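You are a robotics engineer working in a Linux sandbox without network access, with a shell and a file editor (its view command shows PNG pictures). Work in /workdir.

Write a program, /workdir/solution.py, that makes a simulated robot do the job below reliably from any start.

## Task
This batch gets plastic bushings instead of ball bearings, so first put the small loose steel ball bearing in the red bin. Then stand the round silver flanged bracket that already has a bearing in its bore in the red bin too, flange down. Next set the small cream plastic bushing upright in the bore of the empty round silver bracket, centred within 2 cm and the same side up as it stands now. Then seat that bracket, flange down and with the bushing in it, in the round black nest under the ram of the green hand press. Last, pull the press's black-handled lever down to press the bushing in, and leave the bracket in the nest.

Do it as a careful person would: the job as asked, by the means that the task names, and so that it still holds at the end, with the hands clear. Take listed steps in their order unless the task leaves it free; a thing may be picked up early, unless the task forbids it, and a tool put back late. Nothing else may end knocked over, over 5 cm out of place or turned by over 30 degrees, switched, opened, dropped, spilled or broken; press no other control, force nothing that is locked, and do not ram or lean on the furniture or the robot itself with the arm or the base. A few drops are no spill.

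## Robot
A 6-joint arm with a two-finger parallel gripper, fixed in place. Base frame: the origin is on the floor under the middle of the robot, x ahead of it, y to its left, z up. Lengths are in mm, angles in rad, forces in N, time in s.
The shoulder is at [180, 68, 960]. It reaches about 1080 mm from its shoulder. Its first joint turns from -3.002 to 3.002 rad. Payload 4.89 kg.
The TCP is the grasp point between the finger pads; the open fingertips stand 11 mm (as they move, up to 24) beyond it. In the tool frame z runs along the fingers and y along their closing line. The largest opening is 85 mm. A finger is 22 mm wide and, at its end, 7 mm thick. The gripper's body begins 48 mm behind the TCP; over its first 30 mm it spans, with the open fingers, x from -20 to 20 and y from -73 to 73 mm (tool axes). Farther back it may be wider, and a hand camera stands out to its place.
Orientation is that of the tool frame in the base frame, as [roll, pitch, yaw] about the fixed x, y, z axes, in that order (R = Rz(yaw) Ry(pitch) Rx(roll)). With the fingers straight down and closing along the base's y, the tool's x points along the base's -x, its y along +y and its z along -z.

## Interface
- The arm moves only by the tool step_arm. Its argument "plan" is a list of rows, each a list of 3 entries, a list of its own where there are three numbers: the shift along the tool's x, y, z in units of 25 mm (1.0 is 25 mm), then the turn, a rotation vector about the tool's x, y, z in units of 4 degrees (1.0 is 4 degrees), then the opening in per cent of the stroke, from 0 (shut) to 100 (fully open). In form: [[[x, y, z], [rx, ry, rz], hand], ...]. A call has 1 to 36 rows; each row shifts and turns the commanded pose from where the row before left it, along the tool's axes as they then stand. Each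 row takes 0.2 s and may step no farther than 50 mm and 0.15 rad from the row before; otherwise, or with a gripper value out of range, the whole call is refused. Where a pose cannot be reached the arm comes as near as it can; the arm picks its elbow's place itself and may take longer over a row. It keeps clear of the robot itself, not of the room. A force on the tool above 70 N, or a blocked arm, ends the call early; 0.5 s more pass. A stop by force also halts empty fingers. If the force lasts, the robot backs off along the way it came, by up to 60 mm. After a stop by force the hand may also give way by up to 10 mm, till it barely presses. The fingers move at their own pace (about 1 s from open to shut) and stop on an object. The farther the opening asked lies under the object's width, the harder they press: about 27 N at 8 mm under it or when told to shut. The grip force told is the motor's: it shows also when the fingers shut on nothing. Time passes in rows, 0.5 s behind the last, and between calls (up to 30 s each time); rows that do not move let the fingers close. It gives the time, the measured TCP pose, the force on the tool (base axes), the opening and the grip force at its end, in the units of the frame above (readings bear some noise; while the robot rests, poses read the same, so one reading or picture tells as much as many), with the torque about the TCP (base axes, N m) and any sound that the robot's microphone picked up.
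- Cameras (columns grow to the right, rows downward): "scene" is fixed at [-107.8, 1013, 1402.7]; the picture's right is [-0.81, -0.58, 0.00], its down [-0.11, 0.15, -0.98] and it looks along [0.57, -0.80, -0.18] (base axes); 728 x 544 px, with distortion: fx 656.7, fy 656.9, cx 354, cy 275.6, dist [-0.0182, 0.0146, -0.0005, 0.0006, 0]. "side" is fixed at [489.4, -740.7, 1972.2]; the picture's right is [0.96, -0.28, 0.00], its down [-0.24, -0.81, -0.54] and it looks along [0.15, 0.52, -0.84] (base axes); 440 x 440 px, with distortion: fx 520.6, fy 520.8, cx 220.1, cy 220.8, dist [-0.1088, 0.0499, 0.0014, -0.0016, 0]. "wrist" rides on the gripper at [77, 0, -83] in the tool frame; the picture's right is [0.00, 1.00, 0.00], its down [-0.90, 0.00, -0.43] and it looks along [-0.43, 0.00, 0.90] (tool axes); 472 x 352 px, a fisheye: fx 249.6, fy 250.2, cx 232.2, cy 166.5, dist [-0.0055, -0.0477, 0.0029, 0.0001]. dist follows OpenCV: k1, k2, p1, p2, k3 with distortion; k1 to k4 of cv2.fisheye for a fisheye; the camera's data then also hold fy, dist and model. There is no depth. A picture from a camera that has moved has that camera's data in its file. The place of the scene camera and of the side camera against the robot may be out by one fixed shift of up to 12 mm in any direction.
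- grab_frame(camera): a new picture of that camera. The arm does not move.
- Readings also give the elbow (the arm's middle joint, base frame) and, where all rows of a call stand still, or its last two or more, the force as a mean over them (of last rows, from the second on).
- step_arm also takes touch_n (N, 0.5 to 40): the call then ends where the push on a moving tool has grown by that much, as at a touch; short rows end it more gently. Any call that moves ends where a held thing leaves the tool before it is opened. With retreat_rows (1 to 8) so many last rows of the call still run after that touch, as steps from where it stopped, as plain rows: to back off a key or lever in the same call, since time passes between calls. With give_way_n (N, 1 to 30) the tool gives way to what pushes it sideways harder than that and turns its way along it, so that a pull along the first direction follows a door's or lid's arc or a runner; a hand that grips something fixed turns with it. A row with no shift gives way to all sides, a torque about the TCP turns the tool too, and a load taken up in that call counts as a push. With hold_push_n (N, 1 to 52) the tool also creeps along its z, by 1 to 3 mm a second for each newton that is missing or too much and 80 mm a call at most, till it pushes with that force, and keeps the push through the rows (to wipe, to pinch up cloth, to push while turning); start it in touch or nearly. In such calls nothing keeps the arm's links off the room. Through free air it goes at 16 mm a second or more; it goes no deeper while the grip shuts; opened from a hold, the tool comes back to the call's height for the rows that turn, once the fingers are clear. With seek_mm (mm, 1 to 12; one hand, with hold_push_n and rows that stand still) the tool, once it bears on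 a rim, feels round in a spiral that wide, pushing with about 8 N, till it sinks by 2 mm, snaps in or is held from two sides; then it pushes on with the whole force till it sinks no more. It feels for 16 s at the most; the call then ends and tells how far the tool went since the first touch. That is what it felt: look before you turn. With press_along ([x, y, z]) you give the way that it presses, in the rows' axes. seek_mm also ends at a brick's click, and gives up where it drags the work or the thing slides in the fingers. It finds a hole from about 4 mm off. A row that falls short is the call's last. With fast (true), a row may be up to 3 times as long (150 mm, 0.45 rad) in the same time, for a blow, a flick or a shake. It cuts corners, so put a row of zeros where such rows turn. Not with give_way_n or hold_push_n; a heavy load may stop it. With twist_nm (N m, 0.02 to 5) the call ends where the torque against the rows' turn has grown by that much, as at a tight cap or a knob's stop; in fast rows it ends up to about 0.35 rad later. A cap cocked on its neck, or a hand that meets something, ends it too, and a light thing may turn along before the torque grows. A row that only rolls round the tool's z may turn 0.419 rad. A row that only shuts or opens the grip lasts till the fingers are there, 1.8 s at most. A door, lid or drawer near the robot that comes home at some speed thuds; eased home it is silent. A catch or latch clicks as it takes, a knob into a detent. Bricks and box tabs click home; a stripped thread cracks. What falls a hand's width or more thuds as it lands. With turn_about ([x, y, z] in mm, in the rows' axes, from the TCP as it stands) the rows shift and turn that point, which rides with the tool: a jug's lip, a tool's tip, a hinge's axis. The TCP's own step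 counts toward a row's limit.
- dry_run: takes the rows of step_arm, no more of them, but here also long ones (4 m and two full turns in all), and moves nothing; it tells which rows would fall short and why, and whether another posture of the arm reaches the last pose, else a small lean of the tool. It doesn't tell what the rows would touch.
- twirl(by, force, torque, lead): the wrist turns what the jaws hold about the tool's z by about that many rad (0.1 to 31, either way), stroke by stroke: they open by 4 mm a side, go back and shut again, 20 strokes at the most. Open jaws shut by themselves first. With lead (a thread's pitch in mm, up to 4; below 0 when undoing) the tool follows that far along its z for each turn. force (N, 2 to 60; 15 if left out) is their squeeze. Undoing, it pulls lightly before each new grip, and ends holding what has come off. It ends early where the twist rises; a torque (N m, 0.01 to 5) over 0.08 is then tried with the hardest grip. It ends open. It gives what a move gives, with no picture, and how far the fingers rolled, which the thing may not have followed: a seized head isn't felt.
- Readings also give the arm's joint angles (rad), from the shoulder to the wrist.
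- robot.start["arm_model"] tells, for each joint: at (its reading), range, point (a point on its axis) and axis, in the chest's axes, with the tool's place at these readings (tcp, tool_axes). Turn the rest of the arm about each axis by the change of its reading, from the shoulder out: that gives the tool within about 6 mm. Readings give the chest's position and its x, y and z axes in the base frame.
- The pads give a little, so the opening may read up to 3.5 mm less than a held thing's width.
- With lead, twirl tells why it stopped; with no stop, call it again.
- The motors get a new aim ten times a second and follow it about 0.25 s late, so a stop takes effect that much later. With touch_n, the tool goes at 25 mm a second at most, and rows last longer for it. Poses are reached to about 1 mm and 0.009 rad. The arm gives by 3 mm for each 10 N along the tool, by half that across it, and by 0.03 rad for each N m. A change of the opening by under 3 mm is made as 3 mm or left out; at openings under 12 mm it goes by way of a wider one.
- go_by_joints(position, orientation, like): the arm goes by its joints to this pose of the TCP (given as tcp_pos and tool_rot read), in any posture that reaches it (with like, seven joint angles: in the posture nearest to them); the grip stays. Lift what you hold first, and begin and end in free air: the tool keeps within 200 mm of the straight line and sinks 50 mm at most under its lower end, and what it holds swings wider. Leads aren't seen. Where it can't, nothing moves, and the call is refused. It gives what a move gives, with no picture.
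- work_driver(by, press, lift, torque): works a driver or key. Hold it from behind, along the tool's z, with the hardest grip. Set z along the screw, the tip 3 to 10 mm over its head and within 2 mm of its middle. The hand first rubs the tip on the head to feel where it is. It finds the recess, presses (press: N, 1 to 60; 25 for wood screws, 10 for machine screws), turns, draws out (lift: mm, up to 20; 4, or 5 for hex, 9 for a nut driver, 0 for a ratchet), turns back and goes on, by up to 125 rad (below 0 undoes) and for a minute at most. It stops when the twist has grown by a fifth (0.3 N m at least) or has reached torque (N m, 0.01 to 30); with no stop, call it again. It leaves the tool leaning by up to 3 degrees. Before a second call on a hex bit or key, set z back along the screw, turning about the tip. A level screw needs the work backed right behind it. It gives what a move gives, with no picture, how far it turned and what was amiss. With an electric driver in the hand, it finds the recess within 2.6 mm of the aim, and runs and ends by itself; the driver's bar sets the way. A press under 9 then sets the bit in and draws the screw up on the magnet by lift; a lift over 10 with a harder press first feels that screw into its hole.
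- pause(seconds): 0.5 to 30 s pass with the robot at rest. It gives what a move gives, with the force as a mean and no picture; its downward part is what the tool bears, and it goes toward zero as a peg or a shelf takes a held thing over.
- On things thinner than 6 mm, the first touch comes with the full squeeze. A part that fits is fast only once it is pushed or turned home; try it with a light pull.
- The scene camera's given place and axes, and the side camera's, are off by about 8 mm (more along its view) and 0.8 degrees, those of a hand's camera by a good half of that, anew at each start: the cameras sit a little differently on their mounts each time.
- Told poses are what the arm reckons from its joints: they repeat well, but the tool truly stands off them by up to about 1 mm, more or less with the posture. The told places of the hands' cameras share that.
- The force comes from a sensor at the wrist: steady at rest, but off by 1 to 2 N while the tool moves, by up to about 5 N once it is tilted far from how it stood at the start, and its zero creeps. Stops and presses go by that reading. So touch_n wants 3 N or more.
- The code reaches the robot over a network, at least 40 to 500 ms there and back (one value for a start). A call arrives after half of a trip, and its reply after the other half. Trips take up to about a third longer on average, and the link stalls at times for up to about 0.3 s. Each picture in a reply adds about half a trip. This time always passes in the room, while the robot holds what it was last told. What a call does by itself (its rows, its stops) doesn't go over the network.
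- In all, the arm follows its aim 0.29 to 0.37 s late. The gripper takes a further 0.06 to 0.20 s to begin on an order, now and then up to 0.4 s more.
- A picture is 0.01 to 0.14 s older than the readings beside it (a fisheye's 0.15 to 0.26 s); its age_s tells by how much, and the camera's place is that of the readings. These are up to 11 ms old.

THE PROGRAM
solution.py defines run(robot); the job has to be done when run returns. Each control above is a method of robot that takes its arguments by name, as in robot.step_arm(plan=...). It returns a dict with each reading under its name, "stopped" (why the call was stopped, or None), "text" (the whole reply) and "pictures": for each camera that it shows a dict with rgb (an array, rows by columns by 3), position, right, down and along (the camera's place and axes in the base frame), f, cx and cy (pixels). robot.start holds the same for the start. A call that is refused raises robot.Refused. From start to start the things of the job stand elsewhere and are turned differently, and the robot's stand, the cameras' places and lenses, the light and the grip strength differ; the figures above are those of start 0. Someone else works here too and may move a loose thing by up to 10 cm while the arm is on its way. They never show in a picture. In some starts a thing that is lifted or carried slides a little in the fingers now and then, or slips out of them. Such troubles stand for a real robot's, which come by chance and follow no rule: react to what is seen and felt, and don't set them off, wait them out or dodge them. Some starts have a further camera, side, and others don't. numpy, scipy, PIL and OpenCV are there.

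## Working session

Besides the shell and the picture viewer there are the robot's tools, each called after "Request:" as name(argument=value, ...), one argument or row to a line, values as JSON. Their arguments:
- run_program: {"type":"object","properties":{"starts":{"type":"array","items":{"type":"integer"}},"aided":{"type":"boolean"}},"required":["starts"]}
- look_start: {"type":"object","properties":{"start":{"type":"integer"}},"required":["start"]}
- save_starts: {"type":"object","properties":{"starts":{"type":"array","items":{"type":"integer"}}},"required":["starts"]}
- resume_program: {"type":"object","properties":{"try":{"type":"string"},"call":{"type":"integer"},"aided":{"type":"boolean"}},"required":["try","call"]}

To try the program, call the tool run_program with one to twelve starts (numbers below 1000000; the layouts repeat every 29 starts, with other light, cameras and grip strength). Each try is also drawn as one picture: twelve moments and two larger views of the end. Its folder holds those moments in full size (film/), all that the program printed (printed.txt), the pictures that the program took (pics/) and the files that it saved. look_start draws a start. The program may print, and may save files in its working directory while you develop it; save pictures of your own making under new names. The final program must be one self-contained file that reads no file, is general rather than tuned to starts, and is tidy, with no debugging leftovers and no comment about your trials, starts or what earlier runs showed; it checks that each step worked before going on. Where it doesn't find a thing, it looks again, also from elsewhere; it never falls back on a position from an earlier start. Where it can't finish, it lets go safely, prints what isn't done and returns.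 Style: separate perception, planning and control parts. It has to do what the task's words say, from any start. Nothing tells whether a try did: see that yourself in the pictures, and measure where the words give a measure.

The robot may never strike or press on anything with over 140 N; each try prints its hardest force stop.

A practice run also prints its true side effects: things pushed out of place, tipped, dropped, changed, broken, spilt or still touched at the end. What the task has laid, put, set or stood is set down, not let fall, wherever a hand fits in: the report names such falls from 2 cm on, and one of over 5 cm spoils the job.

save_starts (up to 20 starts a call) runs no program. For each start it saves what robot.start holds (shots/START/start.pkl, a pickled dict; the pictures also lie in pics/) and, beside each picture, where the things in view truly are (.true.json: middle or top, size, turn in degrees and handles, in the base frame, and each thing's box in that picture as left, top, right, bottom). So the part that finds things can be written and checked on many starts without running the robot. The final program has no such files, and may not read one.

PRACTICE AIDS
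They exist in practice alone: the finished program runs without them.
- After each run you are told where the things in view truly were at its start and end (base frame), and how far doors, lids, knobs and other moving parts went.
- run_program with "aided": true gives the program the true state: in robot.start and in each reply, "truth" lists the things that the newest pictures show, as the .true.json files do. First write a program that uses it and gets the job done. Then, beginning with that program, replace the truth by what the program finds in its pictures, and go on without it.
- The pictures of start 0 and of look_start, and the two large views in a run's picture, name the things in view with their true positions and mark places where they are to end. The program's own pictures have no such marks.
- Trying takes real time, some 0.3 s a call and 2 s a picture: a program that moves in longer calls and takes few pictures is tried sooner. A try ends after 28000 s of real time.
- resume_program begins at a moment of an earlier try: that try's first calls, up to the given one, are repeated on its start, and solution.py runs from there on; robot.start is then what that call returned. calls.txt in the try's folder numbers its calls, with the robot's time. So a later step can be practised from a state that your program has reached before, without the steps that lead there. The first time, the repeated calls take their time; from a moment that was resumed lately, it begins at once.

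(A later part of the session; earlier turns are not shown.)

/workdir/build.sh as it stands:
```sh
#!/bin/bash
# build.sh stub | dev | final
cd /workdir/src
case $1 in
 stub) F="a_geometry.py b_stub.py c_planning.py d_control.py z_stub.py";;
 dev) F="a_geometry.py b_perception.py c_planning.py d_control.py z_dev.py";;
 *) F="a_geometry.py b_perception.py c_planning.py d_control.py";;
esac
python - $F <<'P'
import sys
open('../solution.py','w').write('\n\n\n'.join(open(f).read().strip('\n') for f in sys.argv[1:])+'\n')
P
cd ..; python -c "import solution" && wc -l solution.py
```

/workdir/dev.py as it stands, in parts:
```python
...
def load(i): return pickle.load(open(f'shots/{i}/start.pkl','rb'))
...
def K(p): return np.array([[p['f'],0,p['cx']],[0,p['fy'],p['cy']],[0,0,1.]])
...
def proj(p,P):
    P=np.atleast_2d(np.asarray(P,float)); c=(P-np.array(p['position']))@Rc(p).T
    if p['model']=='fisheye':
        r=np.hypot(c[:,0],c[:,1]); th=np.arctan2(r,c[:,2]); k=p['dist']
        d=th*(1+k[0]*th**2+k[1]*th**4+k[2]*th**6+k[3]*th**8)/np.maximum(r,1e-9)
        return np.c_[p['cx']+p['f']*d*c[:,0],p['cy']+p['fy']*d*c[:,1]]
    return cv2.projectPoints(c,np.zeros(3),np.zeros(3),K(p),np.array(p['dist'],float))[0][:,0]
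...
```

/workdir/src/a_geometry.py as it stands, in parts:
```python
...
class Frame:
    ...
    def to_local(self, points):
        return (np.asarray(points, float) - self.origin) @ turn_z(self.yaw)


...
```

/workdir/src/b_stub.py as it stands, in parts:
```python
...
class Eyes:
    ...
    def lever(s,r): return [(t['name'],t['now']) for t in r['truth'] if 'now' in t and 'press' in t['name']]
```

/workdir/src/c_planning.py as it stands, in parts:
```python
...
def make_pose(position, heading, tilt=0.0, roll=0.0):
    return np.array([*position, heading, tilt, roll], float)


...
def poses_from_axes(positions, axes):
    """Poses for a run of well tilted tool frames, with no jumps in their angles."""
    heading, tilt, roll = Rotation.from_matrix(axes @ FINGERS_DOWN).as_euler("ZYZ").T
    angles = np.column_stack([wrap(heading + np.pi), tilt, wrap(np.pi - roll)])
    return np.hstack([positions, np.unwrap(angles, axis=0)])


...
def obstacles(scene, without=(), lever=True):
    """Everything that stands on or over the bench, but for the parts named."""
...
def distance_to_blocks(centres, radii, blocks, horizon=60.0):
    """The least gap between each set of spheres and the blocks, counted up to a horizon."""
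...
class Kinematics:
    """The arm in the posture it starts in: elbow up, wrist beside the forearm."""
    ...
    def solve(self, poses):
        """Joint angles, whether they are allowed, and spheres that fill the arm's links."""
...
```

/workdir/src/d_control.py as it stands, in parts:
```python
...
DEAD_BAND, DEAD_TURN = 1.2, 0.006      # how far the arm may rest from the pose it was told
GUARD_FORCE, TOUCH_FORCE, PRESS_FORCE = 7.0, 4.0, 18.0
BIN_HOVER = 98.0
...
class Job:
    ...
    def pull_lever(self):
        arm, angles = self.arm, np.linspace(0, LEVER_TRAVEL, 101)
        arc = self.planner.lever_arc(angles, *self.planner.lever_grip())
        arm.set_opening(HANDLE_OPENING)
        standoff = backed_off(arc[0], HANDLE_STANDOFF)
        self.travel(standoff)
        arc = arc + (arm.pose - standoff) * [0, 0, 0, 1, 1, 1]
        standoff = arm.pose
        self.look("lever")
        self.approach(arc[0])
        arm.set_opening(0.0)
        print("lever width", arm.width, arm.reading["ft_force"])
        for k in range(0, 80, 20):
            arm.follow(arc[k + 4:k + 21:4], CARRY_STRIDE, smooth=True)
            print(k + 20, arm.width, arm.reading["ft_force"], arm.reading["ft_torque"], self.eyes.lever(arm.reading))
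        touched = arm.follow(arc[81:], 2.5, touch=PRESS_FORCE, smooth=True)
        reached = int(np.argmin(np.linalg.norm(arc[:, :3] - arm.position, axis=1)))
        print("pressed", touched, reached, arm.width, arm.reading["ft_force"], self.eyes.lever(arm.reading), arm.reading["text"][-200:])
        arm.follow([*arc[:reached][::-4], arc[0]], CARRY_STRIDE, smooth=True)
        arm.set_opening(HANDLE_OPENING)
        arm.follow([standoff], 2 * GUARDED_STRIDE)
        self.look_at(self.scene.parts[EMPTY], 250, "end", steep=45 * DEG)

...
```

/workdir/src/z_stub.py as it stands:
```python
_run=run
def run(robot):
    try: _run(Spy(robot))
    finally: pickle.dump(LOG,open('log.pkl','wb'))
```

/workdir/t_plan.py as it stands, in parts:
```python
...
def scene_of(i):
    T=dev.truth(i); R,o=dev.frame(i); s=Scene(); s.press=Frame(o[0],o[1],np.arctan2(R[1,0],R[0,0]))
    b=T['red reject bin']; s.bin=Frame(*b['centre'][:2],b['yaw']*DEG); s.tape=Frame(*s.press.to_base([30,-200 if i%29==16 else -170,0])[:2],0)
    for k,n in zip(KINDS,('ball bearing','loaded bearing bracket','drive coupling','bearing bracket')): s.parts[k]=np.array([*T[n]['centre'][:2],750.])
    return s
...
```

```bash
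cd /workdir; cat > lg.py <<'E'
import pickle,sys,numpy as np
from scipy.spatial.transform import Rotation as Rot
np.set_printoptions(suppress=True,precision=1,linewidth=170)
def show(run,name,a,b):
    L=pickle.load(open(f'runs/{run}/log.pkl','rb'))
    for k,(r,n,t) in list(enumerate(L))[a:b]:
        T=[x for x in r.get('truth',[]) if x['name']==name and 'moves' not in x]
        s=''
        if T: s=str(T[0]['centre'])+' tilt %s'%T[0]['tilt']+' inhand '+str(Rot.from_euler('xyz',r['tool_rot']).as_matrix().T@(np.array(T[0]['centre'])-r['tcp_pos']))
        print(k,r['t'],n,t,r['tcp_pos'],r['gripper_width'],r['ft_force'],s,(r['stopped'] or '')[:45])
if __name__=='__main__': show(sys.argv[1],sys.argv[2],int(sys.argv[3]),int(sys.argv[4]))
E
python lg.py 009_start1 "ball bearing" 22 72; ls runs/009_start1 | head -50 | tr '\n' ' '
```

```text
22 50.1 2 None [748.2, 3.3, 809.4] 34.4 [-0.3, 0.2, 0.4] [749.0, 3.0, 754.0] tilt 0 inhand [-0.8 -0.3 55.4] 
23 51.5 2 None [748.2, 3.3, 809.4] 34.4 [-0.2, 0.2, 0.3] [749.0, 3.0, 754.0] tilt 0 inhand [-0.8 -0.3 55.4] 
24 54.3 10 7.0 [748.4, 3.1, 775.3] 34.4 [0.5, 0.2, 0.5] [749.0, 3.0, 754.0] tilt 0 inhand [-0.6 -0.1 21.3] 
25 55.6 1 None [748.4, 3.1, 775.4] 21.6 [0.3, 0.4, 0.9] [749.0, 4.0, 754.0] tilt 2 inhand [-0.5  0.9 21.4] 
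26 57.6 6 None [748.4, 3.0, 789.3] 21.6 [-0.1, 0.0, -0.9] [749.0, 4.0, 768.0] tilt 2 inhand [-0.5  1.  21.3] 
27 58.7 2 None [748.4, 3.0, 789.2] 21.6 [-0.3, -0.5, -0.7] [749.0, 4.0, 768.0] tilt 2 inhand [-0.5  1.  21.2] 
28 61.0 16 None [748.4, 3.0, 862.4] 0.0 [0.2, -0.3, -0.4] [749.0, 4.0, 754.0] tilt 0 inhand [ -0.3   0.9 108.4] stopped in row 6: the held thing left the too
29 62.5 1 None [748.5, 3.0, 862.3] 34.0 [-0.1, -0.2, -0.8] [749.0, 4.0, 754.0] tilt 0 inhand [ -0.4   0.9 108.3] 
30 63.6 2 None [748.5, 3.0, 862.3] 34.0 [-0.1, 0.0, -0.5] [749.0, 4.0, 754.0] tilt 0 inhand [ -0.4   0.9 108.3] 
31 65.7 5 None [776.5, 4.4, 850.4] 34.0 [-0.8, 0.2, 0.0] [749.0, 4.0, 754.0] tilt 0 inhand [27.3 -0.6 96.5] 
32 66.8 2 None [776.6, 4.3, 850.5] 34.0 [-0.7, 0.1, 0.3] [749.0, 4.0, 754.0] tilt 0 inhand [27.4 -0.5 96.6] 
33 69.1 5 None [748.9, 4.4, 809.9] 34.0 [0.8, -0.1, 0.4] [749.0, 4.0, 754.0] tilt 0 inhand [-0.3 -0.5 55.9] 
34 70.3 2 None [748.9, 4.4, 809.8] 34.0 [0.5, -0.2, 0.1] [749.0, 4.0, 754.0] tilt 0 inhand [-0.3 -0.5 55.8] 
35 71.7 2 None [748.9, 4.4, 809.9] 34.0 [0.6, -0.1, 0.0] [749.0, 4.0, 754.0] tilt 0 inhand [-0.3 -0.5 55.9] 
36 74.4 10 7.0 [748.7, 4.6, 775.5] 34.0 [0.2, -0.5, -0.7] [749.0, 4.0, 754.0] tilt 0 inhand [-0.4 -0.6 21.5] 
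37 75.9 1 None [748.7, 4.6, 775.7] 21.6 [0.5, -0.7, 0.2] [749.0, 5.0, 754.0] tilt 0 inhand [-0.3  0.4 21.7] 
38 77.9 6 None [748.8, 4.6, 789.8] 21.6 [-0.2, -0.1, -0.9] [749.0, 5.0, 768.0] tilt 0 inhand [-0.2  0.4 21.8] 
39 79.0 2 None [748.8, 4.6, 789.7] 21.6 [-0.5, 0.2, -0.7] [749.0, 5.0, 768.0] tilt 0 inhand [-0.2  0.4 21.7] 
40 81.4 16 None [749.0, 4.5, 862.1] 0.0 [-0.3, -0.2, -0.9] [748.0, 6.0, 754.0] tilt 0 inhand [  1.    1.2 108.1] stopped in row 6: the held thing left the too
41 82.9 1 None [749.2, 4.5, 862.3] 34.0 [0.0, 0.1, -0.5] [748.0, 6.0, 754.0] tilt 0 inhand [  1.    1.2 108.3] 
42 84.0 2 None [749.2, 4.5, 862.3] 34.0 [-0.2, -0.2, -0.7] [748.0, 6.0, 754.0] tilt 0 inhand [  1.    1.2 108.3] 
43 86.1 5 None [775.4, 6.1, 850.6] 34.0 [0.6, -0.2, -0.6] [748.0, 6.0, 754.0] tilt 0 inhand [26.9 -0.4 96.7] 
44 87.2 2 None [775.4, 6.1, 850.6] 34.0 [0.1, 0.0, -0.7] [748.0, 6.0, 754.0] tilt 0 inhand [26.9 -0.2 96.7] 
45 89.5 5 None [747.8, 6.3, 809.7] 34.0 [-0.3, 0.1, -0.5] [748.0, 6.0, 754.0] tilt 0 inhand [-0.2 -0.6 55.7] 
46 90.7 2 None [747.9, 6.3, 809.6] 34.0 [0.1, 0.2, -0.1] [748.0, 6.0, 754.0] tilt 0 inhand [-0.1 -0.7 55.6] 
47 92.1 2 None [747.9, 6.3, 809.7] 34.0 [-0.1, 0.1, -0.5] [748.0, 6.0, 754.0] tilt 0 inhand [-0.1 -0.7 55.7] 
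48 94.8 10 7.0 [748.3, 6.4, 775.8] 34.0 [0.0, -0.4, -0.1] [748.0, 6.0, 754.0] tilt 0 inhand [ 0.2 -0.6 21.8] 
49 96.3 1 None [748.3, 6.6, 776.0] 21.1 [-0.3, 0.1, 1.0] [749.0, 7.0, 754.0] tilt 0 inhand [-0.5  0.5 22. ] 
50 98.3 6 None [748.0, 6.7, 788.7] 21.1 [0.0, 0.1, -1.4] [748.0, 7.0, 767.0] tilt 0 inhand [ 0.1  0.3 21.7] 
51 99.4 2 None [747.9, 6.7, 788.7] 21.1 [-0.1, -0.3, -1.4] [748.0, 7.0, 767.0] tilt 0 inhand [ 0.   0.3 21.7] 
52 103.8 16 None [890.7, -59.3, 876.3] 20.9 [-0.5, 0.1, 0.0] [891.0, -58.0, 851.0] tilt 0 inhand [-0.7  1.1 25.3] 
53 104.9 2 None [890.6, -59.2, 876.4] 20.9 [-0.1, 0.3, -0.1] [891.0, -58.0, 851.0] tilt 0 inhand [-0.8  1.  25.4] 
54 110.1 21 7.0 [891.6, -59.3, 788.3] 20.9 [-0.2, -0.1, -0.1] [892.0, -58.0, 764.0] tilt 0 inhand [-0.8  1.1 24.3] 
55 112.5 13 4.0 [891.5, -59.2, 782.9] 20.9 [0.2, -0.1, 0.6] [892.0, -58.0, 758.0] tilt 0 inhand [-0.9  0.9 24.9] stopped in row 8: the force on the tool chang
56 114.0 1 None [891.5, -59.2, 783.0] 33.6 [-0.2, 0.0, 0.2] [892.0, -58.0, 758.0] tilt 0 inhand [-0.9  0.9 25. ] 
57 116.7 10 None [891.4, -59.1, 816.7] 34.0 [-0.5, -0.2, -0.9] [892.0, -58.0, 758.0] tilt 0 inhand [-1.   0.8 58.7] 
58 117.9 2 None [891.4, -59.1, 816.7] 34.0 [-0.4, -0.2, -0.7] [892.0, -58.0, 758.0] tilt 0 inhand [-1.   0.8 58.7] 
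59 120.1 6 None [891.6, -59.2, 876.7] 34.0 [0.3, -0.2, -0.3] [892.0, -58.0, 758.0] tilt 0 inhand [ -0.9   0.8 118.7] 
60 122.4 8 None [893.7, -246.2, 862.1] 34.0 [0.2, -0.5, -0.2] [892.0, -58.0, 758.0] tilt 0 inhand [ 28.7 188.4  99.8] 
61 123.6 2 None [893.7, -246.0, 862.1] 34.0 [0.0, 0.0, -0.5] [892.0, -58.0, 758.0] tilt 0 inhand [ 28.5 188.2  99.8] 
62 125.3 1 None [893.7, -246.0, 862.1] 41.6 [-0.2, 0.0, -0.5] [892.0, -58.0, 758.0] tilt 0 inhand [ 28.5 188.2  99.8] 
63 127.6 8 None [878.1, -246.0, 815.1] 42.0 [-0.2, -0.3, -0.3] [892.0, -58.0, 758.0] tilt 0 inhand [ 71.6 177.4  47.1] 
64 128.8 2 None [878.1, -246.0, 815.2] 42.0 [0.0, -0.3, -0.6] [892.0, -58.0, 758.0] tilt 0 inhand [ 71.7 177.4  47.1] 
65 130.2 2 None [878.1, -246.0, 815.1] 42.0 [-0.2, -0.4, -0.6] [892.0, -58.0, 758.0] tilt 0 inhand [ 71.6 177.4  47.1] 
66 132.9 10 7.0 [878.2, -245.8, 780.6] 41.6 [-0.1, -0.3, -0.6] [892.0, -58.0, 758.0] tilt 0 inhand [ 66.7 177.1  12.8] 
67 134.2 1 None [878.2, -245.9, 780.8] 30.8 [-0.6, -0.8, -0.2] [892.0, -58.0, 758.0] tilt 0 inhand [ 66.7 177.2  13. ] 
68 136.2 6 None [877.8, -245.6, 794.8] 30.8 [-0.5, -0.2, -0.7] [892.0, -58.0, 758.0] tilt 0 inhand [ 68.2 177.1  27.1] 
69 137.3 2 None [877.8, -245.6, 794.8] 30.8 [-0.3, 0.0, -0.7] [892.0, -58.0, 758.0] tilt 0 inhand [ 68.2 177.1  27.1] 
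70 141.8 17 None [949.0, -87.2, 881.5] 30.8 [-0.4, -0.3, -1.0] [892.0, -58.0, 758.0] tilt 0 inhand [ 61.   46.5 116. ] 
71 142.9 2 None [949.0, -87.2, 881.6] 30.8 [-0.2, -0.1, -0.8] [892.0, -58.0, 758.0] tilt 0 inhand [ 61.1  46.5 116.1] 
calls.txt film film.png log.pkl p00.pkl p01.pkl p02.pkl p03.pkl p04.pkl p05.pkl p06.pkl p07.pkl p08.pkl p09.pkl p10.pkl p11.pkl p12.pkl p13.pkl p14.pkl p15.pkl p16.pkl p17.pkl p18.pkl p19.pkl p20.pkl p21.pkl p22.pkl p23.pkl p24.pkl p25.pkl p26.pkl p27.pkl p28.pkl p29.pkl p30.pkl p31.pkl p32.pkl p33.pkl p34.pkl p35.pkl p36.pkl p37.pkl p38.pkl p39.pkl p40.pkl p41.pkl pics printed.txt solution.py start.pkl 
```

```bash
cd /workdir; python - <<'E'
s=open('src/d_control.py').read()
s=s.replace('''            print(k + 20, arm.width, arm.reading["ft_force"], arm.reading["ft_torque"], self.eyes.lever(arm.reading))\n''','')
s=s.replace(''', arm.reading["text"][-200:])''',')').replace("PRESS_FORCE = 7.0, 4.0, 18.0","PRESS_FORCE = 7.0, 4.0, 24.0")
open('src/d_control.py','w').write(s)
E
./build.sh stub
```

```text
968 solution.py
```

Request:
run_program(
  starts=[5,16,15,19,25,23],
  aided=true,
)

```text
start 5: the program ran to its end; ended at 340 s after 176 calls; force stops 0; side effects: none; picture: runs/010_start5/film.png
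truly, at the start (base frame, mm): ball bearing middle [784.0, -266.0, 754.0], turned -118.0 degrees; red reject bin middle [938.0, -165.0, 787.0], turned -12.0 degrees; loaded bearing bracket middle [726.0, -226.0, 758.0], turned 107.0 degrees; red reject bin top [938.0, -165.0, 753.0], turned -12.0 degrees; drive coupling middle [757.0, 152.0, 758.0], turned -39.0 degrees; bearing bracket middle [941.0, -31.0, 758.0], turned 24.0 degrees; line press nest top [790.0, -380.0, 800.0], turned -90.0 degrees; line press lever middle [849.0, -434.0, 1265.0], turned to -0.0 degrees (shut 0.0, open 100.0)
truly, at the end (base frame, mm): red reject bin middle [938.0, -165.0, 787.0], turned -12.0 degrees; loaded bearing bracket middle [975.0, -189.0, 762.0], turned -108.0 degrees; red reject bin top [938.0, -165.0, 753.0], turned -12.0 degrees; drive coupling middle [791.0, -380.0, 812.0], turned -46.0 degrees; bearing bracket middle [791.0, -379.0, 808.0], turned 67.0 degrees; line press nest top [790.0, -380.0, 800.0], turned -90.0 degrees; line press lever middle [849.0, -434.0, 1265.0], turned to -0.0 degrees (shut 0.0, open 100.0); line press ram middle [790.0, -380.0, 1025.0], slid to 0.0 (shut 0.0, open 40.0); tape roll middle [766.0, -550.0, 822.0], turned -150.0 degrees; tape roll middle [766.0, -550.0, 774.0], turned 180.0 degrees
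truly, parts that move: line press lever turns from 0 (shut) to 100 (open) degrees: -0 at the start, -0 to 93.4 on the way, -0 at the end; line press ram slides from 0 (shut) to 40 (open) mm: 0 at the start, 0 to 37.4 on the way, 0 at the end; ball bearing slides from 0 (shut) to 6 (open) mm: 0 at the start, 0 to 0 on the way, 0 at the end; voltage source power switch turns from 0 (shut) to 50 (open) degrees: -0 at the start, -0 to -0 on the way, -0 at the end; power meter power switch turns from 0 (shut) to 50 (open) degrees: -0 at the start, -0 to -0 on the way, -0 at the end; voltage source dial turns from 0 (shut) to 240 (open) degrees: 0 at the start, 0 to 0 on the way, 0 at the end
bin touch 1.301091716772703
Trouble: stopped in row 6: the held thing left the tool; the commanded pose is now the measured one
LOST loaded bracket 21.6 [ 727.5 -227.2  795.7]
bin touch 1.3955010251418116
Trouble: stopped in row 7: the held thing left the tool; the commanded pose is now the measured one
LOST bushing 0.0 [821.4  87.8 813.2]
bore touch 5.000197511838792
nest touch 1.3034851119230098
lever width 27.2 [-3.3, -1.7, -0.1]
pressed True 94 27.6 [0.3, -1.3, 18.8] [('line press lever', 93.4), ('line press ram', 37.4)]
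The job is done.

start 16: the program ran to its end; ended at 317 s after 153 calls; force stops 0; side effects: none; picture: runs/010_start16/film.png
truly, at the start (base frame, mm): ball bearing middle [723.0, -123.0, 754.0], turned 124.0 degrees; red reject bin middle [917.0, -240.0, 787.0], turned -88.0 degrees; loaded bearing bracket middle [743.0, -537.0, 758.0], turned 25.0 degrees; red reject bin top [917.0, -240.0, 753.0], turned -88.0 degrees; drive coupling middle [717.0, 25.0, 758.0], turned -20.0 degrees; bearing bracket middle [792.0, -102.0, 758.0], turned 94.0 degrees; line press nest top [790.0, -430.0, 800.0], turned -90.0 degrees; line press lever middle [849.0, -484.0, 1265.0], turned to -0.0 degrees (shut 0.0, open 100.0)
truly, at the end (base frame, mm): ball bearing middle [897.0, -241.0, 758.0], turned 116.0 degrees; red reject bin middle [917.0, -240.0, 787.0], turned -88.0 degrees; loaded bearing bracket middle [946.0, -220.0, 762.0], turned -51.0 degrees; red reject bin top [917.0, -240.0, 753.0], turned -88.0 degrees; drive coupling middle [790.0, -430.0, 812.0], turned -11.0 degrees; bearing bracket middle [790.0, -431.0, 808.0], turned 111.0 degrees; line press nest top [790.0, -430.0, 800.0], turned -90.0 degrees; line press lever middle [849.0, -484.0, 1265.0], turned to -0.0 degrees (shut 0.0, open 100.0); line press ram middle [790.0, -430.0, 1025.0], slid to 0.0 (shut 0.0, open 40.0); tape roll middle [800.0, -654.0, 822.0], turned -150.0 degrees; tape roll middle [800.0, -654.0, 774.0], turned 180.0 degrees; ball bearing middle [946.0, -220.0, 772.0], slid to 0.0 (shut 0.0, open 6.0)
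truly, parts that move: line press lever turns from 0 (shut) to 100 (open) degrees: -0 at the start, -0 to 95.2 on the way, -0 at the end; line press ram slides from 0 (shut) to 40 (open) mm: 0 at the start, 0 to 38.1 on the way, 0 at the end; voltage source power switch turns from 0 (shut) to 50 (open) degrees: -0 at the start, -0 to -0 on the way, -0 at the end; ball bearing slides from 0 (shut) to 6 (open) mm: 0 at the start, 0 to 0 on the way, 0 at the end; voltage source dial turns from 0 (shut) to 240 (open) degrees: 0 at the start, 0 to 0 on the way, 0 at the end
Trouble: the ball bearing has moved
bin touch 0.9980546601041169
bin touch 1.4049282125896525
bore touch 6.5000904368026795
nest touch 0.3847935665356772
lever width 27.6 [-1.8, 1.2, -2.3]
pressed True 95 28.0 [-0.3, 2.7, 17.2] [('line press lever', 95.2), ('line press ram', 38.1)]
The job is done.

start 15: the program ran to its end; ended at 312 s after 148 calls; force stops 0; side effects: none; picture: runs/010_start15/film.png
truly, at the start (base frame, mm): ball bearing middle [187.0, 876.0, 754.0], turned 178.0 degrees; red reject bin middle [51.0, 731.0, 787.0], turned -95.0 degrees; loaded bearing bracket middle [170.0, 518.0, 758.0], turned 102.0 degrees; red reject bin top [51.0, 731.0, 753.0], turned -95.0 degrees; drive coupling middle [196.0, 603.0, 758.0], turned -47.0 degrees; bearing bracket middle [256.0, 631.0, 758.0], turned -53.0 degrees; line press nest top [382.0, 792.0, 800.0], turned 45.0 degrees; line press lever middle [378.0, 872.0, 1265.0], turned to -0.0 degrees (shut 0.0, open 100.0)
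truly, at the end (base frame, mm): ball bearing middle [52.0, 731.0, 758.0], turned 92.0 degrees; red reject bin middle [51.0, 731.0, 787.0], turned -95.0 degrees; loaded bearing bracket middle [57.0, 791.0, 762.0], turned 124.0 degrees; drive coupling middle [384.0, 795.0, 812.0], turned 18.0 degrees; bearing bracket middle [383.0, 793.0, 808.0], turned 23.0 degrees; line press nest top [382.0, 792.0, 800.0], turned 45.0 degrees; line press lever middle [378.0, 872.0, 1265.0], turned to -0.0 degrees (shut 0.0, open 100.0); line press ram middle [382.0, 792.0, 1025.0], slid to 0.0 (shut 0.0, open 40.0); tape roll middle [539.0, 963.0, 822.0], turned -15.0 degrees; tape roll middle [539.0, 963.0, 774.0], turned -45.0 degrees; ball bearing middle [57.0, 791.0, 772.0], slid to 0.0 (shut 0.0, open 6.0)
truly, parts that move: line press lever turns from 0 (shut) to 100 (open) degrees: -0 at the start, -0 to 96.7 on the way, -0 at the end; line press ram slides from 0 (shut) to 40 (open) mm: 0 at the start, 0 to 38.7 on the way, 0 at the end; voltage source power switch turns from 0 (shut) to 50 (open) degrees: -0 at the start, -0 to -0 on the way, -0 at the end; ball bearing slides from 0 (shut) to 6 (open) mm: 0 at the start, 0 to 0 on the way, 0 at the end; power meter power switch turns from 0 (shut) to 50 (open) degrees: -0 at the start, -0 to -0 on the way, -0 at the end; voltage source dial turns from 0 (shut) to 240 (open) degrees: 0 at the start, 0 to 0 on the way, 0 at the end
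bin touch 1.6024781783263506
bin touch 0.9982419003495124
bore touch 5.405391758811902
nest touch None
lever width 26.3 [-2.9, 8.6, 1.9]
pressed False 97 26.6 [-2.8, 12.2, 32.8] [('line press lever', 96.7), ('line press ram', 38.7)]
The job is done.

start 19: the program ran to its end; ended at 314 s after 147 calls; force stops 0; side effects: none; picture: runs/010_start19/film.png
truly, at the start (base frame, mm): ball bearing middle [718.0, -32.0, 754.0], turned -148.0 degrees; red reject bin middle [997.0, -166.0, 787.0], turned -75.0 degrees; loaded bearing bracket middle [781.0, -257.0, 758.0], turned -5.0 degrees; red reject bin top [997.0, -166.0, 753.0], turned -75.0 degrees; drive coupling middle [977.0, 121.0, 758.0], turned 59.0 degrees; bearing bracket middle [836.0, -84.0, 758.0], turned 143.0 degrees; line press nest top [790.0, -380.0, 800.0], turned -90.0 degrees; line press lever middle [849.0, -434.0, 1265.0], turned to -0.0 degrees (shut 0.0, open 100.0)
truly, at the end (base frame, mm): ball bearing middle [976.0, -171.0, 758.0], turned -116.0 degrees; red reject bin middle [997.0, -166.0, 787.0], turned -75.0 degrees; loaded bearing bracket middle [1025.0, -160.0, 762.0], turned 111.0 degrees; red reject bin top [997.0, -166.0, 753.0], turned -75.0 degrees; drive coupling middle [789.0, -381.0, 812.0], turned 73.0 degrees; bearing bracket middle [790.0, -381.0, 808.0], turned 156.0 degrees; line press nest top [790.0, -380.0, 800.0], turned -90.0 degrees; line press lever middle [849.0, -434.0, 1265.0], turned to -0.0 degrees (shut 0.0, open 100.0); line press ram middle [790.0, -380.0, 1025.0], slid to 0.0 (shut 0.0, open 40.0); tape roll middle [800.0, -595.0, 822.0], turned -150.0 degrees; tape roll middle [800.0, -595.0, 774.0], turned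 180.0 degrees; ball bearing middle [1025.0, -160.0, 772.0], slid to 0.0 (shut 0.0, open 6.0)
truly, parts that move: line press lever turns from 0 (shut) to 100 (open) degrees: -0 at the start, -0 to 96.7 on the way, -0 at the end; line press ram slides from 0 (shut) to 40 (open) mm: 0 at the start, 0 to 38.7 on the way, 0 at the end; voltage source power switch turns from 0 (shut) to 50 (open) degrees: -0 at the start, -0 to -0 on the way, -0 at the end; ball bearing slides from 0 (shut) to 6 (open) mm: 0 at the start, 0 to 0 on the way, 0 at the end; power meter power switch turns from 0 (shut) to 50 (open) degrees: -0 at the start, -0 to -0 on the way, -0 at the end; voltage source dial turns from 0 (shut) to 240 (open) degrees: 0 at the start, 0 to 0 on the way, 0 at the end
bin touch 1.10084125248693
bin touch 1.3021952118444915
bore touch 5.101199236697084
nest touch 0.11043463832413636
lever width 27.3 [3.0, -0.3, 5.2]
pressed False 97 28.1 [3.8, -1.3, 40.2] [('line press lever', 96.7), ('line press ram', 38.7)]
The job is done.

start 25: the program ran to its end; ended at 291 s after 150 calls; force stops 0; side effects: none; picture: runs/010_start25/film.png
truly, at the start (base frame, mm): ball bearing middle [784.0, -283.0, 754.0], turned -100.0 degrees; red reject bin middle [950.0, -98.0, 787.0], turned -76.0 degrees; loaded bearing bracket middle [934.0, -266.0, 758.0], turned 60.0 degrees; red reject bin top [950.0, -98.0, 753.0], turned -76.0 degrees; drive coupling middle [660.0, -134.0, 758.0], turned 176.0 degrees; bearing bracket middle [767.0, -20.0, 758.0], turned 106.0 degrees; line press nest top [740.0, -380.0, 800.0], turned -90.0 degrees; line press lever middle [799.0, -434.0, 1265.0], turned to -0.0 degrees (shut 0.0, open 100.0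)
truly, at the end (base frame, mm): ball bearing middle [929.0, -103.0, 758.0], turned 15.0 degrees; red reject bin middle [950.0, -98.0, 787.0], turned -76.0 degrees; loaded bearing bracket middle [955.0, -57.0, 762.0], turned -159.0 degrees; red reject bin top [950.0, -98.0, 753.0], turned -76.0 degrees; drive coupling middle [737.0, -379.0, 812.0], turned -162.0 degrees; bearing bracket middle [738.0, -380.0, 808.0], turned 112.0 degrees; line press nest top [740.0, -380.0, 800.0], turned -90.0 degrees; line press lever middle [799.0, -434.0, 1265.0], turned to -0.0 degrees (shut 0.0, open 100.0); line press ram middle [740.0, -380.0, 1025.0], slid to 0.0 (shut 0.0, open 40.0); tape roll middle [750.0, -575.0, 822.0], turned -150.0 degrees; tape roll middle [750.0, -575.0, 774.0], turned 180.0 degrees
truly, parts that move: line press lever turns from 0 (shut) to 100 (open) degrees: -0 at the start, -0 to 96.7 on the way, -0 at the end; line press ram slides from 0 (shut) to 40 (open) mm: 0 at the start, 0 to 38.7 on the way, 0 at the end; voltage source power switch turns from 0 (shut) to 50 (open) degrees: -0 at the start, -0 to -0 on the way, -0 at the end; ball bearing slides from 0 (shut) to 6 (open) mm: 0 at the start, 0 to 0 on the way, 0 at the end; power meter power switch turns from 0 (shut) to 50 (open) degrees: -0 at the start, -0 to -0 on the way, -0 at the end; voltage source dial turns from 0 (shut) to 240 (open) degrees: 0 at the start, 0 to 0 on the way, 0 at the end
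bin touch 1.0014117989192073
bin touch 1.3962858020905742
bore touch 5.200161189479218
nest touch 4.186174289879659
lever width 27.2 [-6.5, -1.7, -1.1]
pressed False 97 27.5 [-5.9, -5.1, 33.3] [('line press lever', 96.7), ('line press ram', 38.7)]
The job is done.

start 23: the program ran to its end; ended at 176 s after 96 calls; force stops 0; side effects: coupling is still touched; picture: runs/010_start23/film.png
truly, at the start (base frame, mm): ball bearing middle [641.0, 338.0, 754.0], turned -179.0 degrees; red reject bin middle [650.0, 619.0, 787.0], turned -35.0 degrees; loaded bearing bracket middle [783.0, 511.0, 758.0], turned -98.0 degrees; red reject bin top [650.0, 619.0, 753.0], turned -35.0 degrees; drive coupling middle [484.0, 627.0, 758.0], turned -54.0 degrees; bearing bracket middle [730.0, 402.0, 758.0], turned 148.0 degrees; line press nest top [792.0, 255.0, 800.0], turned -45.0 degrees; line press lever middle [872.0, 258.0, 1265.0], turned to -0.0 degrees (shut 0.0, open 100.0)
truly, at the end (base frame, mm): ball bearing middle [662.0, 636.0, 758.0], turned -154.0 degrees; red reject bin middle [650.0, 619.0, 787.0], turned -35.0 degrees; loaded bearing bracket middle [618.0, 608.0, 762.0], turned 169.0 degrees; red reject bin top [650.0, 619.0, 753.0], turned -35.0 degrees; drive coupling middle [715.0, 401.0, 868.0], turned -36.0 degrees; bearing bracket middle [730.0, 402.0, 758.0], turned 148.0 degrees; line press nest top [792.0, 255.0, 800.0], turned -45.0 degrees; line press lever middle [872.0, 258.0, 1265.0], turned to -0.0 degrees (shut 0.0, open 100.0); line press ram middle [792.0, 255.0, 1025.0], slid to 0.0 (shut 0.0, open 40.0); ball bearing middle [618.0, 608.0, 772.0], slid to 0.0 (shut 0.0, open 6.0); tape roll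 middle [975.0, 86.0, 822.0], turned -105.0 degrees; tape roll middle [975.0, 86.0, 774.0], turned -135.0 degrees
truly, parts that move: line press lever turns from 0 (shut) to 100 (open) degrees: -0 at the start, -0 to -0 on the way, -0 at the end; line press ram slides from 0 (shut) to 40 (open) mm: 0 at the start, 0 to 0 on the way, 0 at the end; voltage source power switch turns from 0 (shut) to 50 (open) degrees: -0 at the start, -0 to -0 on the way, -0 at the end; ball bearing slides from 0 (shut) to 6 (open) mm: 0 at the start, 0 to 0 on the way, 0 at the end
bin touch 1.0996547877973626
bin touch 1.5044605436441998
Trouble: stopped in row 11: the arm was blocked; the commanded pose is now the measured one
Trouble: stopped in row 13: the arm was blocked (forearm on something outside); the commanded pose is now the measured one
Trouble: stopped in row 12: the arm was blocked (forearm on something outside); the commanded pose is now the measured one
Trouble: stopped in row 12: the arm was blocked; the commanded pose is now the measured one
Trouble: stopped in row 14: the arm was blocked; the commanded pose is now the measured one
Not done: set the bushing in the empty bracket; seat the bracket in the nest; pull the lever
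```

```bash
cd /workdir; python lg.py 010_start23 "drive coupling" 78 100 | cut -c1-190; python - <<'E'
from t_plan import *
L=pickle.load(open('runs/010_start23/log.pkl','rb')); s=scene_of(23); K=Kinematics(dev.load(23))
print(s.press.to_local(K.base))
for r,n,t in L[-9:]:
    R=Rotation.from_euler('xyz',r['tool_rot']).as_matrix(); print(s.press.to_local(r['tcp_pos']),s.press.to_local(r['elbow']),r['joint angles'],R[:,2])
E
ls runs/010_start23/film
```

```text
[-697.91  337.29  960.  ]
[ 51.12 157.05 911.6 ] [-435.01  229.95 1276.1 ] [0.375, 0.733, 0.0, 1.159, 1.901, 1.573, -0.033] [ 0.01  0.   -1.  ]
[ 59.61 147.71 943.3 ] [-432.11  227.19 1273.  ] [0.367, 0.742, 0.0, 1.056, 1.798, 1.569, -0.042] [-0.  0. -1.]
[ 51.76 155.7  901.4 ] [-431.97  228.61 1272.9 ] [0.372, 0.742, 0.0, 1.169, 1.922, 1.569, -0.038] [ 0.01  0.01 -1.  ]
[ 59.82 148.21 943.5 ] [-432.33  226.98 1273.1 ] [0.37, 0.744, 0.0, 1.049, 1.791, 1.574, -0.04] [-0. -0. -1.]
[ 51.27 156.2  905.4 ] [-432.82  228.89 1274.  ] [0.375, 0.74, 0.0, 1.161, 1.908, 1.574, -0.037] [ 0.01 -0.   -1.  ]
[ 59.47 147.86 943.5 ] [-431.9   227.12 1273.  ] [0.368, 0.744, 0.0, 1.051, 1.792, 1.571, -0.044] [-0. -0. -1.]
[ 49.78 157.4  904.  ] [-432.68  229.03 1274.  ] [0.375, 0.74, 0.0, 1.162, 1.902, 1.571, -0.04] [ 0. -0. -1.]
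[ 60.17 148.28 943.6 ] [-432.11  227.05 1273.1 ] [0.368, 0.744, 0.0, 1.051, 1.792, 1.571, -0.038] [-0. -0. -1.]
[ 49.36 157.54 891.6 ] [-428.51  227.83 1270.1 ] [0.375, 0.752, 0.0, 1.175, 1.923, 1.571, -0.033] [-0. -0. -1.]
00_0s.png
01_14s.png
02_32s.png
03_45s.png
04_56s.png
05_80s.png
06_92s.png
07_109s.png
08_122s.png
09_136s.png
10_164s.png
11_176s.png
```

View /workdir/runs/010_start23/film.png

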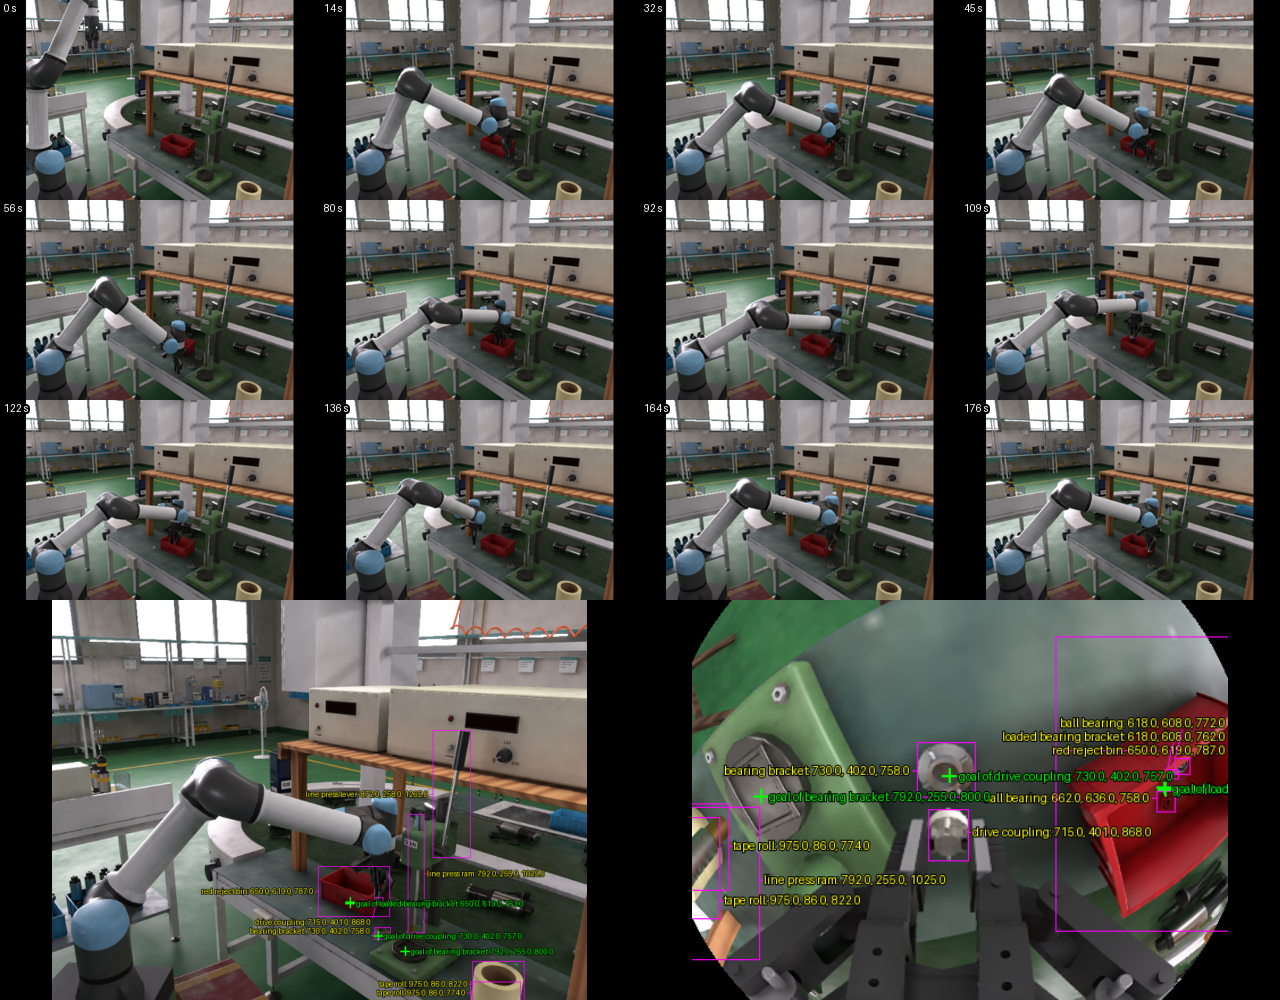

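```bash
cd /workdir; python - <<'E'
from t_plan import *
import cv2
L=pickle.load(open('runs/010_start23/log.pkl','rb')); s=scene_of(23); st=dev.load(23); K=Kinematics(st)
B=obstacles(s)
for r,n,t in L[-9:]:
    R=Rotation.from_euler('xyz',r['tool_rot']).as_matrix(); pose=make_pose(r['tcp_pos'],np.arctan2(-R[1,0],-R[0,0]))[None]
    j,ok,c,rad=K.solve(pose)
    g=np.array([[distance_to_blocks(c[:,k:k+1],rad[k:k+1],B[b:b+1],200.)[0] for b in range(len(B))] for k in range(len(rad))])
    k,b=np.unravel_index(g.argmin(),g.shape); print(j,k,b,g.min(),s.press.to_local(c[0,k]),r['ft_force'],r['stopped'] and r['stopped'][:70])
im=cv2.imread('runs/010_start23/film/11_176s.png'); print(im.shape)
p=st['pictures']['scene']; S=im.shape[1]/p['rgb'].shape[1]; Z=4
big=cv2.resize(im,None,fx=Z,fy=Z,interpolation=cv2.INTER_CUBIC); raw=big.copy()
for P,r in zip(c[0],rad):
    uv=dev.proj(p,P)[0]*S*Z; d=(P-p['position'])@np.array(p['along']); cv2.circle(big,tuple(uv.astype(int)),int(r*p['f']/d*S*Z),(0,255,255),1)
uv=(dev.proj(p,c[0,15])[0]*S*Z).astype(int); sl=np.s_[uv[1]-300:uv[1]+400,uv[0]-380:uv[0]+320]
cv2.imwrite('v/a.png',np.hstack([raw[sl],big[sl]]))
E
```

```text
[[ 0.37  0.74  1.15  1.88  1.57 -0.03]] 15 7 25.0907336903946 [ -96.08   69.5  1153.67] [-0.1, -0.5, 0.3] stopped in row 11: the arm was blocked; the commanded pose is now the 
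[[ 0.37  0.74  1.05  1.8   1.57 -0.04]] 15 7 22.275605024956022 [ -88.18   61.15 1185.37] [0.0, -0.5, -0.4] None
[[ 0.37  0.75  1.16  1.9   1.57 -0.04]] 15 7 24.03991590210795 [ -95.55   68.34 1143.47] [0.1, -0.4, -0.3] stopped in row 13: the arm was blocked (forearm on something outside);
[[ 0.37  0.74  1.05  1.8   1.57 -0.04]] 15 7 22.317092872312216 [ -87.9    61.54 1185.57] [-0.4, -0.3, -0.1] None
[[ 0.37  0.74  1.15  1.9   1.57 -0.04]] 15 7 24.665615482368963 [ -96.02   68.79 1147.47] [0.1, -0.3, 0.0] stopped in row 12: the arm was blocked (forearm on something outside);
[[ 0.37  0.74  1.06  1.8   1.57 -0.04]] 15 7 22.525377239918782 [ -88.31   61.28 1185.57] [-0.2, 0.2, -0.6] None
[[ 0.37  0.74  1.16  1.9   1.57 -0.04]] 15 7 26.452849111883026 [ -97.45   69.89 1146.07] [0.1, -0.2, -0.3] stopped in row 12: the arm was blocked; the commanded pose is now the 
[[ 0.37  0.74  1.05  1.8   1.57 -0.04]] 15 7 22.082555394950433 [ -87.53   61.57 1185.67] [0.1, -0.1, -0.4] None
[[ 0.37  0.75  1.18  1.93  1.57 -0.03]] 15 7 26.898725688722223 [ -97.87   70.04 1133.67] [-0.2, 0.1, 0.4] stopped in row 14: the arm was blocked; the commanded pose is now the 
(400, 640, 3)
```

View /workdir/v/a.png

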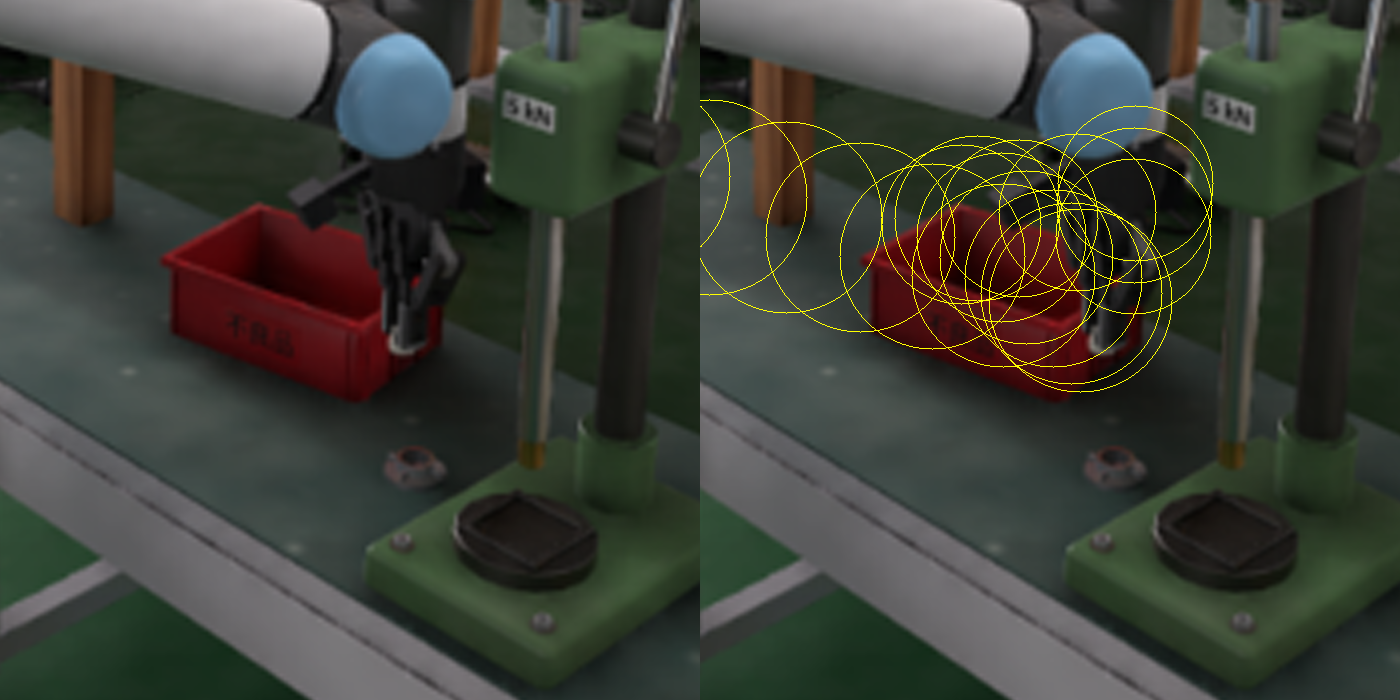

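```bash
cd /workdir; cat > t_near.py <<'E'
from t_plan import *
import glob
best={}
for f in sorted(glob.glob('runs/*/log.pkl')):
    i=int(f.split('start')[1].split('/')[0]); s=scene_of(i%29); K=Kinematics(dev.load(i%29)); B=obstacles(s)[:19]
    for n,(r,_,_) in enumerate(pickle.load(open(f,'rb'))):
        R=Rotation.from_euler('xyz',r['tool_rot']).as_matrix()
        import warnings; warnings.simplefilter('ignore')
        pose=poses_from_axes(np.array([r['tcp_pos']]),R[None]); j,ok,c,rad=K.solve(pose)
        for b in range(len(B)):
            g=distance_to_blocks(c[0][:,None],np.zeros(1),B[b:b+1],300.); k=g.argmin()
            if g[k]<90: best.setdefault((b,k),[]).append((round(g[k]),f[5:-8],n,s.press.to_local(c[0,k]).round().tolist(),'BLOCK' if 'block' in (r['stopped'] or '') else ''))
for k in sorted(best): print(k,sorted(best[k])[:1],[x for x in sorted(best[k]) if x[-1]][:1])
E
python t_near.py
```

```text
(7, np.int64(14)) [(80, '009_start1', 60, [-104.0, 66.0, 1073.0], '')] []
(7, np.int64(15)) [(69, '010_start19', 28, [12.0, 103.0, 1106.0], '')] [(76, '010_start23', 69, [-97.0, 70.0, 1147.0], 'BLOCK')]
(7, np.int64(19)) [(77, '010_start16', 43, [-103.0, -60.0, 1074.0], '')] []
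(7, np.int64(22)) [(75, '010_start16', 40, [-87.0, -82.0, 1104.0], '')] []
(7, np.int64(23)) [(64, '010_start25', 21, [44.0, 98.0, 1067.0], '')] []
(7, np.int64(24)) [(64, '010_start25', 27, [44.0, 98.0, 1045.0], '')] []
(7, np.int64(25)) [(67, '010_start15', 21, [198.0, 79.0, 1135.0], '')] []
(8, np.int64(22)) [(87, '010_start16', 43, [-68.0, -111.0, 1067.0], '')] []
(8, np.int64(24)) [(88, '010_start16', 44, [-43.0, -142.0, 1069.0], '')] []
(8, np.int64(25)) [(76, '010_start16', 40, [-57.0, -109.0, 1089.0], '')] []
(9, np.int64(24)) [(72, '009_start1', 8, [45.0, 317.0, 1234.0], '')] []
```

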